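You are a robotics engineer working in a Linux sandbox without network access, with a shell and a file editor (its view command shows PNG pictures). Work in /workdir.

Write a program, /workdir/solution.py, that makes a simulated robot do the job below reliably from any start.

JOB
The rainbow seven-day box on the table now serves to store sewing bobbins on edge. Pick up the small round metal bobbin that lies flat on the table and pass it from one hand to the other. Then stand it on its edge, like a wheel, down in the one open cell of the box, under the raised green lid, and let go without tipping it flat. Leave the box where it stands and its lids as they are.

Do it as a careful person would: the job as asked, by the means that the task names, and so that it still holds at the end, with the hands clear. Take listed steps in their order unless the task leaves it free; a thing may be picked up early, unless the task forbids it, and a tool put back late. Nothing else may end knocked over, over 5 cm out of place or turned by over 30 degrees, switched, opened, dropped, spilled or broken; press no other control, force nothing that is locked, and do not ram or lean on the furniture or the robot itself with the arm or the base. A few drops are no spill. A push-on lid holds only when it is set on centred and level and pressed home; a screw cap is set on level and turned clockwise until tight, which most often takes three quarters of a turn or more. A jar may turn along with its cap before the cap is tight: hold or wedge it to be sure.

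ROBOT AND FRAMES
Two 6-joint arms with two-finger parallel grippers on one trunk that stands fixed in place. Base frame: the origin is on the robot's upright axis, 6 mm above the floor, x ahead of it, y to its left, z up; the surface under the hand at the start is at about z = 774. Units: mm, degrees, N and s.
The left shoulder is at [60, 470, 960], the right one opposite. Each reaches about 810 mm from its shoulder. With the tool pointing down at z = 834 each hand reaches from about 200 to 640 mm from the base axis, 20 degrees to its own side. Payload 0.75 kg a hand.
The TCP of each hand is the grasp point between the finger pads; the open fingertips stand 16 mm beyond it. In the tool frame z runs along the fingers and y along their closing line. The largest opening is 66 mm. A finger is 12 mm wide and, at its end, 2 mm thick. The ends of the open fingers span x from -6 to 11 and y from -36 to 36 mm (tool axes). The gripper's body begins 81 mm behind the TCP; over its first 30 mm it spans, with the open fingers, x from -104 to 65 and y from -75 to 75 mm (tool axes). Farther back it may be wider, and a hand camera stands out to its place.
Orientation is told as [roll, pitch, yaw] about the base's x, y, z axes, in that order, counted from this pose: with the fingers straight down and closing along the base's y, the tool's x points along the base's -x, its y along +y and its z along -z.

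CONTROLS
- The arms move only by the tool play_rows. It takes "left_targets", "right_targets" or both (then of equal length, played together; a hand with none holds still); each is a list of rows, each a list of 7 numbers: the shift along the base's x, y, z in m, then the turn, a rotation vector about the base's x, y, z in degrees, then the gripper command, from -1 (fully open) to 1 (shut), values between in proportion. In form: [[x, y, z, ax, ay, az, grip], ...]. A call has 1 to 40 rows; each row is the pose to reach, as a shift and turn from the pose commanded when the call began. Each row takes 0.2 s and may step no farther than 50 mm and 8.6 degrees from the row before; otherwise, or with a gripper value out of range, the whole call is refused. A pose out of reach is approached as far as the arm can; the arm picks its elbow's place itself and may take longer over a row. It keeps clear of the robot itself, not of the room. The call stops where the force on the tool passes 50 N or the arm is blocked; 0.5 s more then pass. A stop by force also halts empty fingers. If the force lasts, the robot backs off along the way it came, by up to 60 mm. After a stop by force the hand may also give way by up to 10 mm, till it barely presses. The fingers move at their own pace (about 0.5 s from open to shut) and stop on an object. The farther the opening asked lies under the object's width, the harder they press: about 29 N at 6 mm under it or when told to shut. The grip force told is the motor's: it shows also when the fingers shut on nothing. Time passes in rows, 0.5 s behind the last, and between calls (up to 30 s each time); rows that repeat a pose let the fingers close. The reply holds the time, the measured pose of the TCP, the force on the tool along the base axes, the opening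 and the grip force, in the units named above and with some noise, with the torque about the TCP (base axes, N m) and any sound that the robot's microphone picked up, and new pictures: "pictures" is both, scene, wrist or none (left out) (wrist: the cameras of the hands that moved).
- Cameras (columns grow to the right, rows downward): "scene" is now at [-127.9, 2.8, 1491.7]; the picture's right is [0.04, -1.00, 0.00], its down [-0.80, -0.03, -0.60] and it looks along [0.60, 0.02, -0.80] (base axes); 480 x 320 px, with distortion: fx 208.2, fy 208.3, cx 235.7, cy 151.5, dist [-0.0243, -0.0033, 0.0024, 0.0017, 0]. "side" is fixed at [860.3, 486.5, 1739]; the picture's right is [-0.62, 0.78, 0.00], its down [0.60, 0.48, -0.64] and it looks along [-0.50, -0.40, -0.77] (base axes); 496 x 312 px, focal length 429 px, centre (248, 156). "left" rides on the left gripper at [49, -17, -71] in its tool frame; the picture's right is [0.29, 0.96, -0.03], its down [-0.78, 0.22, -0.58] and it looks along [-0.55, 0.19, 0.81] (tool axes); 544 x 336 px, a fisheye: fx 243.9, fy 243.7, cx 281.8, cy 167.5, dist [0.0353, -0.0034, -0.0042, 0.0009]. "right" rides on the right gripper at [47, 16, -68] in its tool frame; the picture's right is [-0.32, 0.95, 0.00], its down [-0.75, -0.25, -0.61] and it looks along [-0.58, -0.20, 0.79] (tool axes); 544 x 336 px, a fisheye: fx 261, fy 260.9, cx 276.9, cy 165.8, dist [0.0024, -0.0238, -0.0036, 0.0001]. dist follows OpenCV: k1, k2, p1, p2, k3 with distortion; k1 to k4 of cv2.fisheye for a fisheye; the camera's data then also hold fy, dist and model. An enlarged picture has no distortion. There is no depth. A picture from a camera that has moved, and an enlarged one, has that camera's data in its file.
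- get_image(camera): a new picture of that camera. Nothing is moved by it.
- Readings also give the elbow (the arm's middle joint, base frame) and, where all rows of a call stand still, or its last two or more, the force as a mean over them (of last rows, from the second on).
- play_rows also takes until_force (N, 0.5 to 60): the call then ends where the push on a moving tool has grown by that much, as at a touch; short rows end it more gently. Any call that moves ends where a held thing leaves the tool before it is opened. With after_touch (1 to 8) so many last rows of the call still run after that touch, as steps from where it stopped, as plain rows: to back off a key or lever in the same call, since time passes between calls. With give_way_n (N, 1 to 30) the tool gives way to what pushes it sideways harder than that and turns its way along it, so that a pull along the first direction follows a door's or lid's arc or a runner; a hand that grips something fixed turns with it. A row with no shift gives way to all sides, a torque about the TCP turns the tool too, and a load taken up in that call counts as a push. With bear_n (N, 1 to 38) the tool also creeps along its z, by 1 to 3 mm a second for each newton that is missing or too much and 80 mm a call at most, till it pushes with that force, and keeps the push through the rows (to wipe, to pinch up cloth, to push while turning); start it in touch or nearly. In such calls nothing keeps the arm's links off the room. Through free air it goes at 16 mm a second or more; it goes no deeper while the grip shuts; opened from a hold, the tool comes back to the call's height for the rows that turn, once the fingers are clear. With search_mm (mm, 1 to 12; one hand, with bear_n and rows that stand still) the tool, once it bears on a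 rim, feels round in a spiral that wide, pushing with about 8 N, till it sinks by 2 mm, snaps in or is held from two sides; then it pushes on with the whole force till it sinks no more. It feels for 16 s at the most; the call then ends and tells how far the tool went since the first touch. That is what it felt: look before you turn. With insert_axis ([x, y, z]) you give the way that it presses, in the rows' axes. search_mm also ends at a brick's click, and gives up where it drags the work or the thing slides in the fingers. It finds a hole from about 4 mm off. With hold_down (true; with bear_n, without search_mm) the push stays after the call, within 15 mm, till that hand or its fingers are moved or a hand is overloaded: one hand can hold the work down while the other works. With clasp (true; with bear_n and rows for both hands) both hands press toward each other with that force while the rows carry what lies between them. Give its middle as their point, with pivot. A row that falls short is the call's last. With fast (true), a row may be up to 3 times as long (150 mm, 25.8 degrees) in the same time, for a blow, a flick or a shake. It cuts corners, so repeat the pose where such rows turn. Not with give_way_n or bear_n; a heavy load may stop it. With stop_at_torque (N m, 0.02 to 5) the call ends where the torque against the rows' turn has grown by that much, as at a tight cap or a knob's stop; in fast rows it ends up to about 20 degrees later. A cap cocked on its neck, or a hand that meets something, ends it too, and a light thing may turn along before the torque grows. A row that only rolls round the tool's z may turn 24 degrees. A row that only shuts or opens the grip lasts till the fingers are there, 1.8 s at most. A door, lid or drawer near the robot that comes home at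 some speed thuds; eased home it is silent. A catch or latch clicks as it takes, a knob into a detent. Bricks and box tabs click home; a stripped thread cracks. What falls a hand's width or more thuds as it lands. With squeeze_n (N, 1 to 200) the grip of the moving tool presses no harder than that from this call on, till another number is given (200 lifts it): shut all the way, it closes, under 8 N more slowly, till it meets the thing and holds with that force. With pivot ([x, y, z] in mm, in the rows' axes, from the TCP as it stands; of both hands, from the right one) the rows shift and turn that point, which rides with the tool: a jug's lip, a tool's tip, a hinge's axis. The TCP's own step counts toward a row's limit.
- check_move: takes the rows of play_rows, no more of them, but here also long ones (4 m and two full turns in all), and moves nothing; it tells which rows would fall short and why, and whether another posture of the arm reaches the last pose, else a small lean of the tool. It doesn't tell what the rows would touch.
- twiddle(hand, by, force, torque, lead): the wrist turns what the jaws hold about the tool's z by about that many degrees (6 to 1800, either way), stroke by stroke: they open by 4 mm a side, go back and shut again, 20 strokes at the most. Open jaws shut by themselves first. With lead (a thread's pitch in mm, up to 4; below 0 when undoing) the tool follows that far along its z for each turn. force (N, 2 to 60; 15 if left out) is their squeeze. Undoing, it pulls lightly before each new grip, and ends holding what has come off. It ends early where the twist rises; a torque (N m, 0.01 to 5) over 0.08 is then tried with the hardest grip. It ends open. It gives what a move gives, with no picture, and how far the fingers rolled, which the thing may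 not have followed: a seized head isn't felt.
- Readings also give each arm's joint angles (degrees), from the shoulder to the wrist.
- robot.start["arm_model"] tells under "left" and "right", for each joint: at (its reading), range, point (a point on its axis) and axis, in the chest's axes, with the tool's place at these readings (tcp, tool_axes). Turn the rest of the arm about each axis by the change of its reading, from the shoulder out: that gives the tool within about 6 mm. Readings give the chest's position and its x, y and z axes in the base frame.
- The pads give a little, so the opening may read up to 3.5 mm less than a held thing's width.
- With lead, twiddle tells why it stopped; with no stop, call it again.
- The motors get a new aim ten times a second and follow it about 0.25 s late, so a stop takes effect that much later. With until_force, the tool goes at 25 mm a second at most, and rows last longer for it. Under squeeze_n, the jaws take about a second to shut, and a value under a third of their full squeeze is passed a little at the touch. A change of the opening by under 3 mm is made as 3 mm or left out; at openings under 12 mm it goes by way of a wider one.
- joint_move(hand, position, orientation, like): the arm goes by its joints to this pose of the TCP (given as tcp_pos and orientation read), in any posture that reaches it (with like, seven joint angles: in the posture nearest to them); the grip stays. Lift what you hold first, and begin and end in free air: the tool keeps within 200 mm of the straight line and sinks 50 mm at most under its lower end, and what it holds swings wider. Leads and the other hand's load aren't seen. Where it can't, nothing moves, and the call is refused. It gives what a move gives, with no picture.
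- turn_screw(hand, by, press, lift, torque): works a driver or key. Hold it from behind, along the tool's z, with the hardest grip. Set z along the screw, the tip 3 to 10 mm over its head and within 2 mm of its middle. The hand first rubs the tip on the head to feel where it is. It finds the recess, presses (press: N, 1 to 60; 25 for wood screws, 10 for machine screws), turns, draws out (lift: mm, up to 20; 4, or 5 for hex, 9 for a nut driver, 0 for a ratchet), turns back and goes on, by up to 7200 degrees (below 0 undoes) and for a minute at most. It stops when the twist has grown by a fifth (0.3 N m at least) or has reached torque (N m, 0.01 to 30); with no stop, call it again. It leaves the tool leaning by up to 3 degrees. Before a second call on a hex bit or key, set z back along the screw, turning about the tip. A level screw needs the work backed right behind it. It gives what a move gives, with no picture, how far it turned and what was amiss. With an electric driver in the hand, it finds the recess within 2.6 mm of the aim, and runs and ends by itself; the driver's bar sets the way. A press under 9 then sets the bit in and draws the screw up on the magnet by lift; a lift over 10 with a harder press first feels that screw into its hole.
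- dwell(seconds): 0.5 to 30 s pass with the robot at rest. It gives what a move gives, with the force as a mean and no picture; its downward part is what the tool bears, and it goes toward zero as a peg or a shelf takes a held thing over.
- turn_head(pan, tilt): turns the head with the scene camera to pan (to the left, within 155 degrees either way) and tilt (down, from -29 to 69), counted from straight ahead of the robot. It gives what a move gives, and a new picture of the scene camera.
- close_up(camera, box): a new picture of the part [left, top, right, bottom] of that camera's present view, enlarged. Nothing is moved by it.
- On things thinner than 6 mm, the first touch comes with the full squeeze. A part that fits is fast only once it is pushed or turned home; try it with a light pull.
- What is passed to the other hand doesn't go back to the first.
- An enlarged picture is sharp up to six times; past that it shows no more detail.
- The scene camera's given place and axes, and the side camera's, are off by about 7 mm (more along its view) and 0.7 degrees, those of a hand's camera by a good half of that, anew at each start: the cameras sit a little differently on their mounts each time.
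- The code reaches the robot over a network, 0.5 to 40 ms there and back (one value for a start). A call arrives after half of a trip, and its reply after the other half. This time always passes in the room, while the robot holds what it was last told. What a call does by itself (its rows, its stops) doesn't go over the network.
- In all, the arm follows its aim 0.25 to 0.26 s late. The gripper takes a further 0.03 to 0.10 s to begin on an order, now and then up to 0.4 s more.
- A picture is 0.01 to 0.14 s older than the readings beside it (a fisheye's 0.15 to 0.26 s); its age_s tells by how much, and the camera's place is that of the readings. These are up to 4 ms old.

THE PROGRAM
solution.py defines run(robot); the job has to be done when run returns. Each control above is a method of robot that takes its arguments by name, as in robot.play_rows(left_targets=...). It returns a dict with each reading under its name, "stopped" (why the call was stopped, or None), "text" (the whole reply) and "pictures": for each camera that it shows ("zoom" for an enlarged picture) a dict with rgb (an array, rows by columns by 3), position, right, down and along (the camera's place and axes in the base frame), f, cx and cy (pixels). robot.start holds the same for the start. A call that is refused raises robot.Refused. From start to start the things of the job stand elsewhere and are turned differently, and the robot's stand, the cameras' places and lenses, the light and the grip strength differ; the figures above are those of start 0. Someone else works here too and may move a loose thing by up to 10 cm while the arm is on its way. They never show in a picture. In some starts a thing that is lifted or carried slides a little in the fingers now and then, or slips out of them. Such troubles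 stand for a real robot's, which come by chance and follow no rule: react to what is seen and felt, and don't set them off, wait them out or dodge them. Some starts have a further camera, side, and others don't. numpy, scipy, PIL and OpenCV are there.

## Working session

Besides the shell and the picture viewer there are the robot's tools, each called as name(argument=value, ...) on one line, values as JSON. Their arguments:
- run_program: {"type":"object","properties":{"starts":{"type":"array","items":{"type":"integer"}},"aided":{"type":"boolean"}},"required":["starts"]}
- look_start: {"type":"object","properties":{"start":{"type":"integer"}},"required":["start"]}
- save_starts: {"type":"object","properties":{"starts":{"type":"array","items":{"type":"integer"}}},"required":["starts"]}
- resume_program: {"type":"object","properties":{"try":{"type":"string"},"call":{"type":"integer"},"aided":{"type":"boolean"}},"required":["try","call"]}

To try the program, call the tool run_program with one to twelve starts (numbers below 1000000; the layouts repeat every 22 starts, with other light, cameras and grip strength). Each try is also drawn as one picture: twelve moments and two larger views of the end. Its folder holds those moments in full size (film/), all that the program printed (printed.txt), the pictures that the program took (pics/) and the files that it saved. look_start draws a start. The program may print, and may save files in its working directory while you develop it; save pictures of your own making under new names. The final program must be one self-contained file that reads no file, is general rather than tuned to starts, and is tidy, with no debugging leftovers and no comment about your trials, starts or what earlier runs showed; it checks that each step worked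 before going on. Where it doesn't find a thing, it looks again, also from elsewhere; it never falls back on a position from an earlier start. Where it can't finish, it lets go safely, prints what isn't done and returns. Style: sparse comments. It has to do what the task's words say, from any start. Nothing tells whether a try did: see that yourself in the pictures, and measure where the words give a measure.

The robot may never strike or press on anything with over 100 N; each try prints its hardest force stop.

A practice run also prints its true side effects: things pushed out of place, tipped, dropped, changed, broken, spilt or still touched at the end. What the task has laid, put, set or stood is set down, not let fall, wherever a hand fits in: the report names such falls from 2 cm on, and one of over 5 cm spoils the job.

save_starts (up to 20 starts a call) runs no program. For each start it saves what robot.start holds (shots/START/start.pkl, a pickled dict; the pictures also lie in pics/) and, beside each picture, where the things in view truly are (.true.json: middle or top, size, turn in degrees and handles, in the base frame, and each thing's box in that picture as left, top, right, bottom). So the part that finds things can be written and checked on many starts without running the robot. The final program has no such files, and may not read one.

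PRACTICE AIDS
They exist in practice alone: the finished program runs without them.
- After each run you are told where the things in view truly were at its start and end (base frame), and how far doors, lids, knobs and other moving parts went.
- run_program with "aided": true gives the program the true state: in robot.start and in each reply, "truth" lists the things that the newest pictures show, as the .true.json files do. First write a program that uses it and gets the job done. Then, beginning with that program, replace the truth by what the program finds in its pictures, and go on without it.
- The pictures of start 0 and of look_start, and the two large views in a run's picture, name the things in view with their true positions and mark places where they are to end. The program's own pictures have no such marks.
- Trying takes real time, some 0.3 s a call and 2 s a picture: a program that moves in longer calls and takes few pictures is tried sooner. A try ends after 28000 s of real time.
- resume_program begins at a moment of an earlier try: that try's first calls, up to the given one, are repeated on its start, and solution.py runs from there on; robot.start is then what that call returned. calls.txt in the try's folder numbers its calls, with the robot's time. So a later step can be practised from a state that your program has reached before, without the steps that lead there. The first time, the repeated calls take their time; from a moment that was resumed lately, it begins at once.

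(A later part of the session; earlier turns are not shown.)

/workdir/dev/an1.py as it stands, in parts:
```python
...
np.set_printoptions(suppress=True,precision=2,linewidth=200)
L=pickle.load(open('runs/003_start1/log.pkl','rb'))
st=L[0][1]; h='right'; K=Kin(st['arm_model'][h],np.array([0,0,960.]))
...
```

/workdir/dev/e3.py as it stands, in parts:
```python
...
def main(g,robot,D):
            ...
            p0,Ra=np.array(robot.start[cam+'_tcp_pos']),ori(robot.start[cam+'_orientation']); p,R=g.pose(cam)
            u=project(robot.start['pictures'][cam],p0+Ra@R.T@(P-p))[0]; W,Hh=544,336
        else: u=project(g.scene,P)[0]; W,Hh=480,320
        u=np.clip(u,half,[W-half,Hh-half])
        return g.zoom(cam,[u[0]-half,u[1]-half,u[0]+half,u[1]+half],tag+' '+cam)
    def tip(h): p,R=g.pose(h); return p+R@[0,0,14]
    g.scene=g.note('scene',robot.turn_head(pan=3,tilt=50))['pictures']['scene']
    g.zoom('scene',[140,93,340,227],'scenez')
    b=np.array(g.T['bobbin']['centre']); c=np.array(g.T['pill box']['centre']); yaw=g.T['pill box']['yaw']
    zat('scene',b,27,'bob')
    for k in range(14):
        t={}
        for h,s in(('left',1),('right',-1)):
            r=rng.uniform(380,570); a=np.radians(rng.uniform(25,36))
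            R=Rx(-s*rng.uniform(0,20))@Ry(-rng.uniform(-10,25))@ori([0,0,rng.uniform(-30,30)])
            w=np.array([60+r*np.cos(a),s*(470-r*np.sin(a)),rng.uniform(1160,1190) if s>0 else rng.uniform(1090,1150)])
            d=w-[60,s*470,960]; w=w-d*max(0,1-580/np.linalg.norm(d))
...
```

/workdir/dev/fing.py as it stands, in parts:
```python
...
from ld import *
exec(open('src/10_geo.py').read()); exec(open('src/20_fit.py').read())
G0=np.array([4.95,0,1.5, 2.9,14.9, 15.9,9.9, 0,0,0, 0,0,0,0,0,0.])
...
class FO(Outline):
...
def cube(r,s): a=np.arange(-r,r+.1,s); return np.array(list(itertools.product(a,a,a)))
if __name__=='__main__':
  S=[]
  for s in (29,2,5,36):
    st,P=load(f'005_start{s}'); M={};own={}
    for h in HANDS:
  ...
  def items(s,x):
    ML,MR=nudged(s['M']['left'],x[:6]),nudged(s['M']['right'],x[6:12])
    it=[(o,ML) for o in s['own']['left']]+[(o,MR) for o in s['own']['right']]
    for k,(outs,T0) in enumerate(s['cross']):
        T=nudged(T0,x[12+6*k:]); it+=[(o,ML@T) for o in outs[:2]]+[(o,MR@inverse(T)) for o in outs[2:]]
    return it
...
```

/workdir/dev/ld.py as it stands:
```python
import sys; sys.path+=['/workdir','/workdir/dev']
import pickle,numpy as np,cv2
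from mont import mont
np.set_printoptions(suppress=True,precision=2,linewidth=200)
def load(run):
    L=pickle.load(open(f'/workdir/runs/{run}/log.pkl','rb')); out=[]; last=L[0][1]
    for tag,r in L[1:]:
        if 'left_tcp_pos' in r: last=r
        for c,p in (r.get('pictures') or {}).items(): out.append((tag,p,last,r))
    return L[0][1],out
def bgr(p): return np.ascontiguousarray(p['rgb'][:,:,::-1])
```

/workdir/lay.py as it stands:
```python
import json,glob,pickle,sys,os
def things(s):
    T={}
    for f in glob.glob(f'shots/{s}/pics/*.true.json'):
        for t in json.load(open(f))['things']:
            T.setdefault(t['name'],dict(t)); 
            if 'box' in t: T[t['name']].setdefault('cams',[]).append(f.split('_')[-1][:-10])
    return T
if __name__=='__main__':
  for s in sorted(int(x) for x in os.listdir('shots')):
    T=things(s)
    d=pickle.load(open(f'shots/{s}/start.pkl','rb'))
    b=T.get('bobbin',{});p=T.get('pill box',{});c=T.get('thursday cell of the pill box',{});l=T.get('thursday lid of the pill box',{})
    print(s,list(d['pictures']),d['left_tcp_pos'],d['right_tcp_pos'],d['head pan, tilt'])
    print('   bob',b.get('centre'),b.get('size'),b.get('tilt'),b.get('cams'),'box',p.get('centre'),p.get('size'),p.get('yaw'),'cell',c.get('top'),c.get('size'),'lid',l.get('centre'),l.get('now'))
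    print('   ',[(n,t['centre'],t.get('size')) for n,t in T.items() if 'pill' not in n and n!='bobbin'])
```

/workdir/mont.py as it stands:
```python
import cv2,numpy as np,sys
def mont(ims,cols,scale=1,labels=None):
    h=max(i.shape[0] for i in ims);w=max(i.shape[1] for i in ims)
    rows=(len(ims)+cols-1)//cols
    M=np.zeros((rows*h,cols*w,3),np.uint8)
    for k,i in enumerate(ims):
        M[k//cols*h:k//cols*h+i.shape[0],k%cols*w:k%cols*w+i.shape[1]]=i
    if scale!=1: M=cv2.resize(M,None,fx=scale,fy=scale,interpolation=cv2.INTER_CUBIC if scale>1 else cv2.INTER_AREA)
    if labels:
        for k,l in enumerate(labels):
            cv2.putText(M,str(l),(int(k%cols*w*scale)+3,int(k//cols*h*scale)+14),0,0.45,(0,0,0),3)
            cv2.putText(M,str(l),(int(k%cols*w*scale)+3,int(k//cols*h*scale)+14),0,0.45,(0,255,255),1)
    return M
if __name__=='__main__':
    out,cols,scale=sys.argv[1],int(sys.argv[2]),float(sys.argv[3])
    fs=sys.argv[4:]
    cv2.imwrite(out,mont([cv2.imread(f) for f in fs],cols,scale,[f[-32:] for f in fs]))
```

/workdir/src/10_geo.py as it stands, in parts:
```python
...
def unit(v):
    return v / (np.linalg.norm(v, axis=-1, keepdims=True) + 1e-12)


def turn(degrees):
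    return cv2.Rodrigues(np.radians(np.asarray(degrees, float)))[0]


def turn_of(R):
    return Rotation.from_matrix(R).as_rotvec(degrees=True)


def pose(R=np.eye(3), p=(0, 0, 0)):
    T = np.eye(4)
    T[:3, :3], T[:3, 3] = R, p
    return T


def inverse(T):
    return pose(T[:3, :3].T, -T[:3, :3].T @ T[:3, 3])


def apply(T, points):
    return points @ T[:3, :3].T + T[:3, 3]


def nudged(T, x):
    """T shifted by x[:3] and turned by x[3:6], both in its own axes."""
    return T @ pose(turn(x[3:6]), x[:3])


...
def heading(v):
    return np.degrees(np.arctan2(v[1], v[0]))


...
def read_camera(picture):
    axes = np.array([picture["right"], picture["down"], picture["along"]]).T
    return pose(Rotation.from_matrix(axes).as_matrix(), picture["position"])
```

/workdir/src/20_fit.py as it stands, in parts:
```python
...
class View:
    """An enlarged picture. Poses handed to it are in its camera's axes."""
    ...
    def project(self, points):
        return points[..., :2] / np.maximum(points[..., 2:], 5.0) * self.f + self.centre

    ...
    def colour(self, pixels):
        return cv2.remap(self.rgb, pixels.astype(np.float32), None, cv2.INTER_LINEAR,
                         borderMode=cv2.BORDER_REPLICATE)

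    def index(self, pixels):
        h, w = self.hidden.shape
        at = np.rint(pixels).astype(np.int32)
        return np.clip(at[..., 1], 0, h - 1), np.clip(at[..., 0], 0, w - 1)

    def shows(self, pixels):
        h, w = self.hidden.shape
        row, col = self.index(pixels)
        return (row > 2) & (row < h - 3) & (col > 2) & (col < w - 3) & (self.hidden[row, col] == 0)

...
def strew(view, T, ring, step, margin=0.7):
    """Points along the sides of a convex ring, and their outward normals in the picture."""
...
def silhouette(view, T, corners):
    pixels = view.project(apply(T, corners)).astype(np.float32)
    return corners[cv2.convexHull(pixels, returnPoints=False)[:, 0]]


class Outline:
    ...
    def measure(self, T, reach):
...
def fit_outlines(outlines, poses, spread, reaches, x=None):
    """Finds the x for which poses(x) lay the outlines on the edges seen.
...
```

View /workdir/v/a.png

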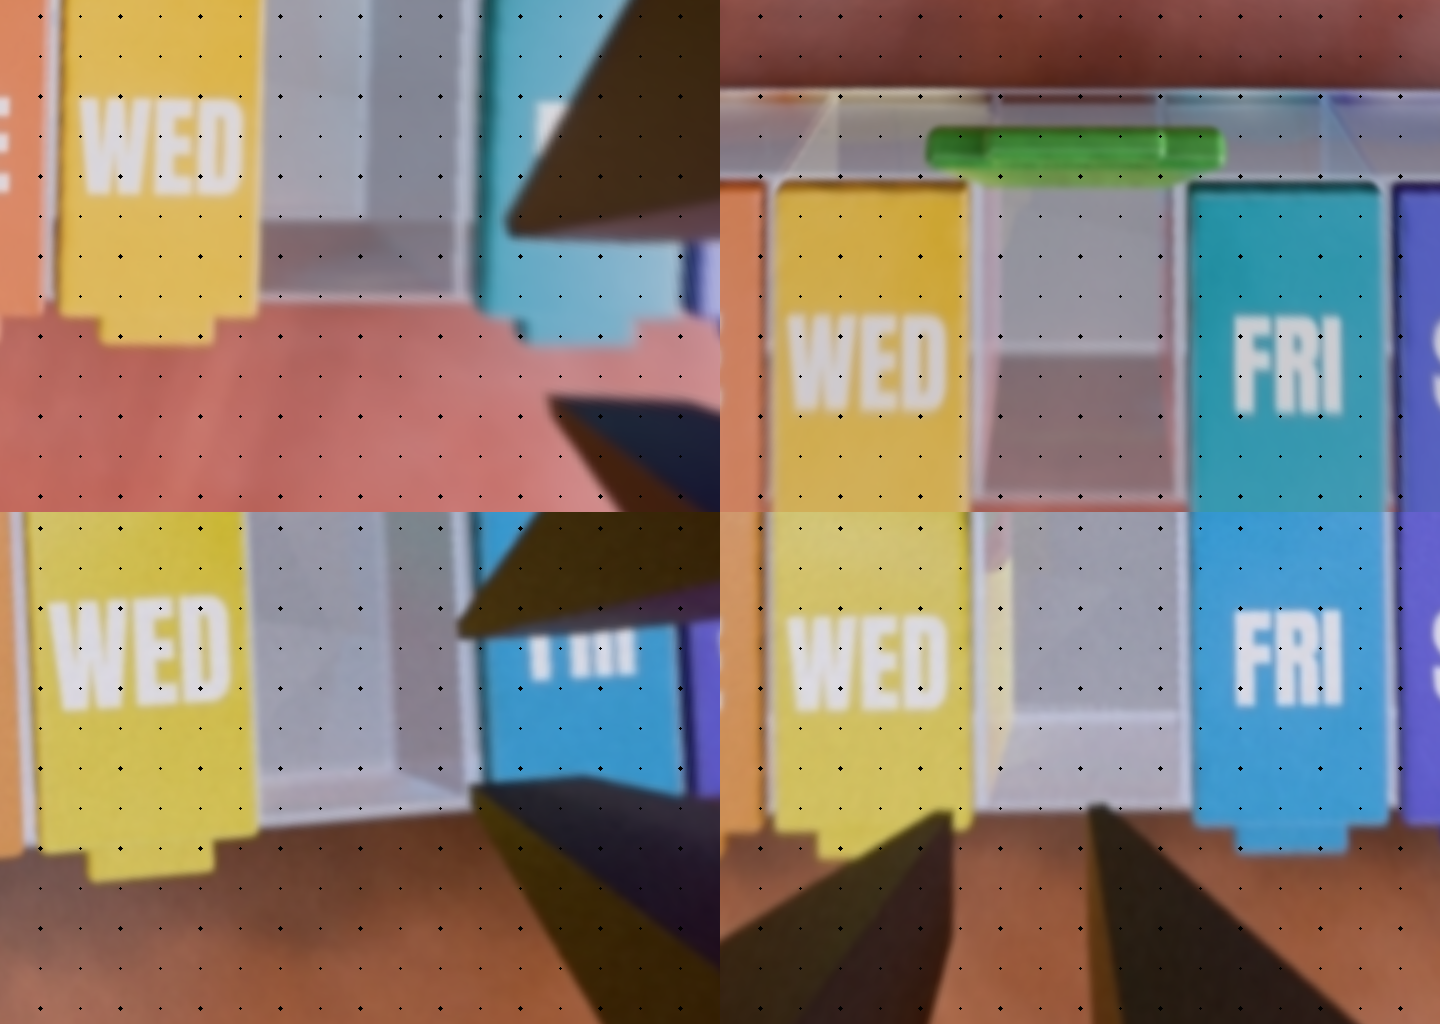

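```bash
cd /workdir; cat > dev/box1.py <<'E'
import sys,time; sys.path+=['.','dev']
from ld import *
exec(open('src/10_geo.py').read()); exec(open('src/20_fit.py').read())
PITCH=26.0
HUES={-1:(40,72),1:(175,214),2:(214,266),3:(266,322)}
def hue_maps(rgb):
    hsv=cv2.cvtColor(rgb/255,cv2.COLOR_RGB2HSV)
    ok=(hsv[...,1]>0.18)&(hsv[...,2]>0.3)
    return {k:(ok&(hsv[...,0]>=a)&(hsv[...,0]<b)).astype(np.float32) for k,(a,b) in HUES.items()}
def spot_box(view,W,centre,half,z,mm=2.5):
    a=np.arange(-half,half,mm); gx,gy=np.meshgrid(centre[0]+a,centre[1]+a)
    px=view.project(apply(W,np.stack([gx,gy,gx*0+z],-1)))
    ker=cv2.getStructuringElement(cv2.MORPH_ELLIPSE,(7,7))
    maps={k:cv2.GaussianBlur(cv2.morphologyEx(cv2.medianBlur(m*view.shows(px),3),cv2.MORPH_CLOSE,ker),(0,0),10/mm) for k,m in hue_maps(view.colour(px)).items()}
    best=(0,)
    for yaw in range(0,360,3):
        u=turn(Z*yaw)[:2,0]*PITCH/mm
        sc=sum(cv2.warpAffine(m,np.float32([[1,0,-k*u[0]],[0,1,-k*u[1]]]),m.shape[::-1]) for k,m in maps.items())/4
        i=np.unravel_index(sc.argmax(),sc.shape)
        if sc[i]>best[0]: best=(sc[i],pose(turn(Z*yaw),[gx[i],gy[i],z]))
    return best
G=dict(w=12.3,vf=-22.,vb=20.,t=2.)
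OPP=np.array([[1,-1,0],[.577,.577,-1.155]]).T*.707
class BO(Outline):
    def edges(s,T):
        P,N,C=[],[],[]; eye=inverse(T)[:3,3]
        for k in(-3,-2,-1,1,2,3):
            w,vf,vb=G['w'],G['vf'],G['vb']; o=np.array([k*PITCH,0,0])
            slab=np.array(list(itertools.product((-w,w),(vf,vb),(0,-G['t']))))+o
            p,n=strew(s.view,T,silhouette(s.view,T,slab),1.2,1.2); q=p-o
            keep=((q[:,1]>vf+.1)|(np.abs(q[:,0])>8.5))&~((np.abs(q[:,0])>w-.1)&(q[:,2]<-.1)&(np.abs(p[:,0])>PITCH)&(np.abs(p[:,0])<3*PITCH))
            px=s.view.project(apply(T,q*[.7,.7,0]+o)); ok=s.view.shows(px)
            if ok.sum()<5: continue
            P.append(p[keep]);N.append(n[keep]);C.append(np.tile(np.median(s.view.colour(px[None,ok])[0],0),(keep.sum(),1)))
        return np.vstack(P),np.vstack(N),np.vstack(C)
    def contrast(s,a,b,c):
        lit=b.max(-1)>0.4*c.max(-1)
        a,b,c=a@OPP,b@OPP,c@OPP
        like=np.exp(-(1-(unit(a)*unit(c)).sum(-1))/0.12)
        return ((a-b)*unit(c-b)).sum(-1)/25*like*lit
def draw(im,o,T,c=(0,0,0)):
    for u in o.view.project(apply(T,o.edges(T)[0])): cv2.circle(im,(int(u[0]*8),int(u[1]*8)),6,c,-1,cv2.LINE_AA,3)
if __name__=='__main__':
  ims=[];S=[]
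  for s in (29,2,5,36):
    st,P=load(f'005_start{s}'); tr={t['name']:t for t in st['truth']}['pill box']; print(tr['centre'],tr['yaw'],tr['size'])
    x=[x for x in P if x[0]=='scenez'][0]; v=View(x[1]); W=inverse(read_camera(x[1])); t=time.time()
    sc,B=spot_box(v,W,(480,0),350,802); print(sc,B[:3,3],heading(B[:,0]),time.time()-t)
    for i,x in enumerate([x for x in P if x[0]=='box right']):
        v=View(x[1]); W=inverse(read_camera(x[1])); sc,B2=spot_box(v,W,B[:3,3],130,tr['centre'][2]+14)
        o=BO(v); xx,sup,n=fit_outlines([o],lambda x:[W@nudged(B2,x)],[20,20,20,5,5,5],[6,5,4,3,2,1.5,1,1]); B3=nudged(B2,xx)
        S.append([o,W,B3,tr,sc,xx])
  for it in range(6):
    Hs=np.zeros((3,3));gs=np.zeros(3)
    for e in S:
        o,W,B=e[:3]; xx,sup,n=fit_outlines([o],lambda x:[W@nudged(B,x)],[20,20,20,5,5,5],[1.5,1]); e[2]=B=nudged(B,xx)
        if it==5: print(round(e[4],2),e[5],sup,n,B[:3,3]-e[3]['centre'],turn_of(B[:3,:3]@turn(-Z*e[3]['yaw'])))
        p,n,at,c=o.measure(W@B,1.5); r=lambda p,x:(o.view.project(apply(W@nudged(B,x),p))*n).sum(1)-at
        r0=r(p,np.zeros(6)); q=p-np.round(p[:,:1]/PITCH)*PITCH*X
        D=[np.sign(q[:,:1])*(np.abs(q[:,:1])>G['w']-.1)*X,(q[:,1:2]>G['vb']-.1)*Y,-1.*(q[:,2:]<-.1)*Z]
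        J=np.stack([(r(p+d*1e-3,np.zeros(6))-r0)/1e-3 for d in D]+[(r(p,d)-r0)/1e-3 for d in np.eye(6)*1e-3],1); w=c/(1+(r0/.4)**2)**2
        H=J.T*w@J;g=J.T*w@r0; K=H[:3,3:]@np.linalg.inv(H[3:,3:]); Hs+=H[:3,:3]-K@H[3:,:3]; gs+=g[:3]-K@g[3:]
    d=-np.linalg.solve(Hs,gs); G['w']+=d[0];G['vb']+=d[1];G['t']+=d[2]
  print(G)
  for k in (1,7,10,13):
    o,W,B3=S[k][:3];v=o.view
    gx,gy=np.meshgrid(np.arange(-45,45,.125),np.arange(28,-28,-.125)); im=np.ascontiguousarray(v.colour(v.project(apply(W@B3,np.stack([gx,gy,0*gx-3],-1))))[:,:,::-1].astype(np.uint8))
    for a in range(-40,41,5):
        for b in range(-25,26,5): cv2.circle(im,((a+45)*8,(28-b)*8),2 if a%10==0 and b%10==0 else 1,(0,0,0),-1)
    ims.append(im)
  cv2.imwrite('v/a.png',mont(ims,2,1))
E
python3 dev/box1.py
```

```text
[522.0, -11.0, 790.0] 115.0 [184.0, 42.0, 22.0]
0.6384271 [515. -15. 802.] 105.00000000000001 0.15189433097839355
[359.0, -143.0, 796.0] 170.0 [184.0, 42.0, 22.0]
0.78942645 [ 367.5 -155.   802. ] 171.0 0.13985919952392578
[440.0, -102.0, 786.0] 50.0 [184.0, 42.0, 22.0]
0.55808216 [ 432.5 -102.5  802. ] 48.00000000000001 0.13300728797912598
[518.0, -68.0, 799.0] -59.0 [184.0, 42.0, 22.0]
0.8228631 [532.5 -67.5 802. ] -59.99999999999999 0.14010000228881836
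0.61 [-1.84  1.02  2.03  0.03 -1.47 -5.76] [0.66] [413] [-2.37 -1.64 17.89] [ 1.49  1.6  -0.59]
0.33 [-1.86  9.96  2.93  1.57 -5.66 12.44] [0.58] [353] [-1.7  -3.13 16.96] [ 1.74  1.29 -1.01]
0.77 [-0.5   2.58  2.42  1.68 -0.86 -0.57] [0.88] [415] [-4.5  -1.21 16.82] [ 0.93  1.37 -1.27]
0.77 [-1.83  3.92  1.22  0.55 -1.98  0.02] [0.84] [375] [-3.49 -2.25 15.9 ] [ 1.    1.18 -1.32]
0.69 [-0.    3.83 -2.98  0.85  0.36 -5.57] [0.74] [402] [ 3.05 -5.65 12.79] [-1.41  0.82 -1.71]
0.55 [ 0.64  2.56 -3.06 -0.    0.67 -5.36] [0.6] [382] [ 2.47 -4.47 11.83] [ 0.88  0.01 -1.52]
0.76 [ 0.51  1.53 -3.43  0.87 -2.06  0.96] [0.88] [438] [-0.14 -1.25 11.44] [-0.02  1.64 -1.15]
0.75 [ 0.91 -0.81 -3.19  0.63 -0.83  3.45] [0.87] [428] [ 0.56 -1.48 11.33] [-0.03  1.29 -1.45]
0.64 [-5.08  2.86  6.87 -0.56 -3.7   8.09] [0.57] [377] [-5.67  5.69 22.28] [ 2.66 -1.    0.23]
0.61 [ 0.99 -4.16 -9.24 -2.48 -9.19 -1.09] [0.11] [343] [ 8.31 -0.47  5.22] [ 5.14 -8.24 -6.05]
0.79 [-1.97  2.78  5.98  1.87 -1.7   2.4 ] [0.9] [433] [-3.81  7.57 20.77] [2.49 0.11 0.41]
0.77 [-1.21  2.83  5.85  1.7  -1.23  2.17] [0.9] [385] [-3.45  5.64 20.52] [2.26 0.13 0.28]
0.76 [ 1.03 -0.31  1.68  1.68  0.9  -0.48] [0.64] [402] [ 2.01  1.57 17.83] [ 1.   -0.16  1.49]
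0.59 [ 2.1  -6.81  1.32  2.01  1.49  8.37] [0.48] [375] [ 1.41  0.53 16.72] [ 1.05 -0.14  1.22]
0.8 [-1.3   2.06  1.6   0.18 -0.79  1.5 ] [0.92] [436] [-2.08  2.16 16.46] [ 0.27 -0.86  0.84]
0.79 [-0.79  1.04  1.3   0.76 -0.52  1.58] [0.88] [413] [-2.69  1.33 15.9 ] [ 0.34 -0.99  0.83]
{'w': np.float64(11.943386804304547), 'vf': -22.0, 'vb': np.float64(19.822941243038883), 't': np.float64(1.2963024357543844)}
```

View /workdir/v/a.png

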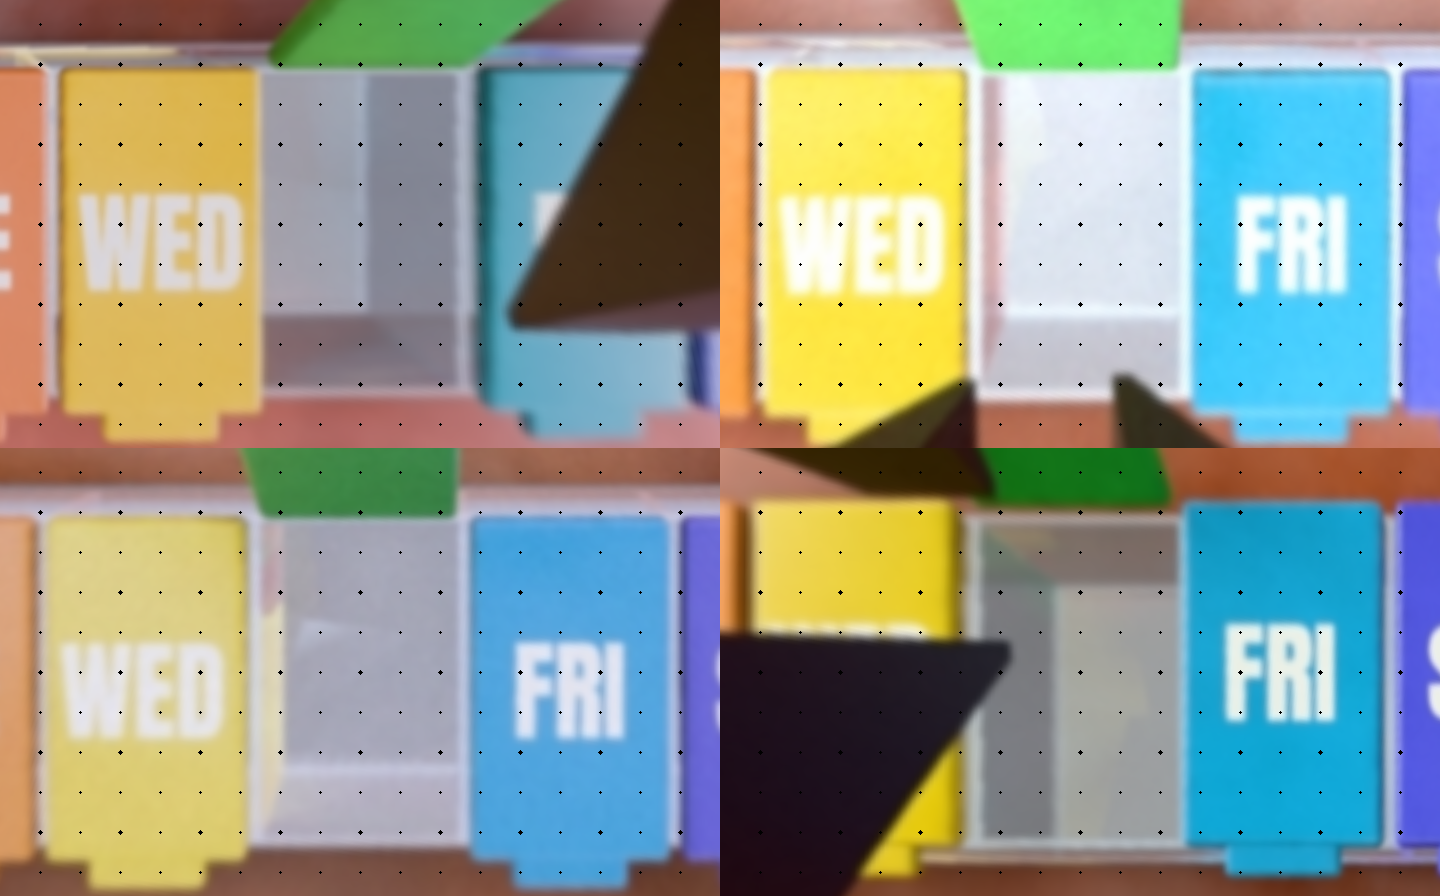

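```bash
cd /workdir; cat > dev/bob1.py <<'E'
import sys,time; sys.path+=['.','dev']
from ld import *
exec(open('src/10_geo.py').read()); exec(open('src/20_fit.py').read())
RADIUS,HALF,FLANGE,THREAD=10.5,5.5,1.0,9.0
def prism(r,z0,z1):
    a=np.radians(np.arange(15,360,30)); return np.array([[r*np.cos(t),r*np.sin(t),z] for z in(z0,z1) for t in a])
class BobO(Outline):
    def edges(s,T):
        up=np.sign(inverse(T)[2,3]); near,far=prism(RADIUS,up*HALF,up*(HALF-FLANGE)),prism(RADIUS,-up*HALF,-up*(HALF-FLANGE))
        p,n=strew(s.view,T,silhouette(s.view,T,near),.7,.5)
        p2,n2=strew(s.view,T,silhouette(s.view,T,np.vstack([near,far])),.7,.5); k=p2[:,2]*up<-HALF+.01
        p,n=np.vstack([p,p2[k]]),np.vstack([n,n2[k]])
        return p,n,s.view.colour((s.view.project(apply(T,p))+n*1.5*s.view.f[0]/T[2,3])[None])[0]
    def contrast(s,a,b,c):
        da,db=np.linalg.norm(a-c,axis=-1),np.linalg.norm(b-c,axis=-1)
        return np.linalg.norm(a-b,axis=-1)/25*(da>db)/(1+(db/(15+.5*da))**4)
def draw(im,o,T,c=(0,255,0),k=1,off=0):
    for u in (o.view.project(apply(T,o.edges(T)[0]))-off+.5)*k-.5: cv2.circle(im,(int(u[0]*8),int(u[1]*8)),6,c,-1,cv2.LINE_AA,3)
def scan(view,W,c):
    a=np.arange(-25,25.1,1.); g=np.array(list(itertools.product(a,a,[-8,0,8])))+c
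    t=np.radians(np.arange(0,360,15)); d=np.stack([np.cos(t),np.sin(t),0*t],1)
    i,o=[view.rgb[view.index(view.project(apply(W,g[:,None]+d*r+Z*HALF)))] for r in(9.2,11.4)]
    e=np.linalg.norm(i-o,axis=-1); return g[(e/(e+25)).mean(1).argmax()]
if __name__=='__main__':
  ims=[]
  for run,tags in [(f'005_start{s}',('bob left',)) for s in (29,2,5,36)]+[('003_start1',('hoverz','lowz'))]:
    st,P=load(run); tr={t['name']:t for t in st['truth']}['bobbin']; c=np.array(tr['centre']); E=[]
    for x in [x for x in P if x[0] in tags and x[1]['position'][1]>-50]:
        v=View(x[1]); W=inverse(read_camera(x[1])); p=scan(v,W,c); o=BobO(v); res=[]
        for ph in (0,10,20):
            B=pose(turn(Z*ph),p); xx,sup,n=fit_outlines([o],lambda x:[W@nudged(B,x)],[10,10,10,2,2,15],[2,1.5,1,.7,.5]); res.append((sup[0],nudged(B,xx)))
        sup,B=max(res,key=lambda r:r[0]); print(run,np.round([r[0] for r in res],2),B[:3,3]-c,B[:3,2]*57.3,(heading(B[:,0])-tr['yaw'])%30,np.linalg.norm((W@B)[:3,3]).round(1))
        E.append((x[1]['position'],B[:3,3]-x[1]['position']))
    u=v.project((W@B)[:3,3]); h=int(17*v.f[0]/(W@B)[2,3]); off=np.round(u-h).astype(int); im=cv2.resize(bgr(x[1])[off[1]:off[1]+2*h,off[0]:off[0]+2*h],(400,400),interpolation=cv2.INTER_CUBIC); draw(im,o,W@B,k=200/h,off=off); ims.append(im)
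    print('scale',-(E[0][0]-E[-1][0])[2]/(E[0][1]-E[-1][1])[2])
  ims.append(cv2.resize(cv2.imread('runs/003_start1/pics/060_zoom.png')[150:230,208:288],(400,400),interpolation=cv2.INTER_CUBIC))
  cv2.imwrite('v/a.png',mont(ims,3,1))
E
python3 dev/bob1.py; python3 -c "
from lay import *
for s in (9,12,13,20): print(things(s)['copper jug'])"
```

```text
005_start29 [0.75 0.75 0.75] [-5.61  4.71 -4.77] [ 1.44 -3.21 57.19] 12.802608282549356 192.3
005_start29 [0.75 0.73 0.74] [-5.49  1.29 -4.27] [ 2.04 -2.15 57.22] 13.468697756705886 159.0
005_start29 [0.84 0.83 0.85] [-5.   -1.46 -4.58] [-0.17 -2.02 57.26] 13.38304493304675 129.0
scale 0.9970397889430161
005_start2 [0.71 0.71 0.7 ] [ 5.93 -7.64 -2.05] [ 0.04 -0.1  57.3 ] 13.948394837127282 197.9
005_start2 [0.61 0.73 0.71] [ 3.68 -6.83 -0.86] [-0.7   0.04 57.3 ] 14.023752092420679 152.1
005_start2 [0.76 0.74 0.74] [ 1.6  -6.07 -4.13] [ 0.85 -0.05 57.29] 13.768152367295386 125.5
scale 1.0285071333282767
005_start5 [0.67 0.73 0.66] [  1.23 -12.67  -0.36] [ 1.35  0.98 57.28] 16.317788065181873 197.4
005_start5 [0.76 0.76 0.74] [  0.11 -10.51   0.56] [-3.98  3.34 57.06] 16.041703566035437 153.6
005_start5 [0.77 0.77 0.78] [-1.09 -9.04  0.9 ] [-3.02  3.7  57.1 ] 16.080655686001165 123.0
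scale 0.9832368805547804
005_start36 [0.56 0.7  0.63] [-1.27 -8.94  0.61] [-1.26 -0.19 57.29] 20.049884195177945 193.2
005_start36 [0.81 0.66 0.81] [-1.83 -7.19  0.74] [-1.95  3.88 57.14] 17.263758791621527 149.8
005_start36 [0.84 0.81 0.83] [-1.93 -5.71  0.12] [-1.76  3.79 57.15] 17.751488817127715 119.7
scale 1.0064687107328747
003_start1 [0.74 0.75 0.75] [5.7  3.15 2.43] [ 0.33 -0.   57.3 ] 15.367663763273768 145.4
003_start1 [0.69 0.75 0.74] [ 3.31  2.2  -2.14] [-7.79 -3.12 56.68] 16.1690110307553 124.4
scale 1.2035667422875984
{'name': 'copper jug', 'centre': [720.0, 294.0, 864.0], 'size': [151.0, 104.0, 162.0], 'yaw': -9.0, 'tilt': 0, 'foot_top_z': [783.0, 945.0], 'handles': [[652.0, 305.0, 881.0]], 'box': [164, 289, 225, 312], 'cams': ['side', 'scene', 'right', 'left']}
{'name': 'copper jug', 'centre': [723.0, 419.0, 853.0], 'size': [151.0, 104.0, 162.0], 'yaw': -44.0, 'tilt': 0, 'foot_top_z': [772.0, 935.0], 'handles': [[672.0, 467.0, 871.0]], 'box': [446, 200, 496, 310], 'cams': ['side', 'scene', 'left']}
{'name': 'copper jug', 'centre': [747.0, 234.0, 867.0], 'size': [151.0, 104.0, 162.0], 'yaw': 9.0, 'tilt': 0, 'foot_top_z': [786.0, 948.0], 'handles': [[678.0, 223.0, 884.0]], 'box': [485, 247, 496, 296], 'cams': ['side', 'scene', 'right', 'left']}
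{'name': 'copper jug', 'centre': [683.0, 281.0, 868.0], 'size': [151.0, 104.0, 162.0], 'yaw': 28.0, 'tilt': 0, 'foot_top_z': [786.0, 949.0], 'handles': [[621.0, 248.0, 885.0]], 'box': [398, 207, 477, 295], 'cams': ['side', 'scene', 'right', 'left']}
```

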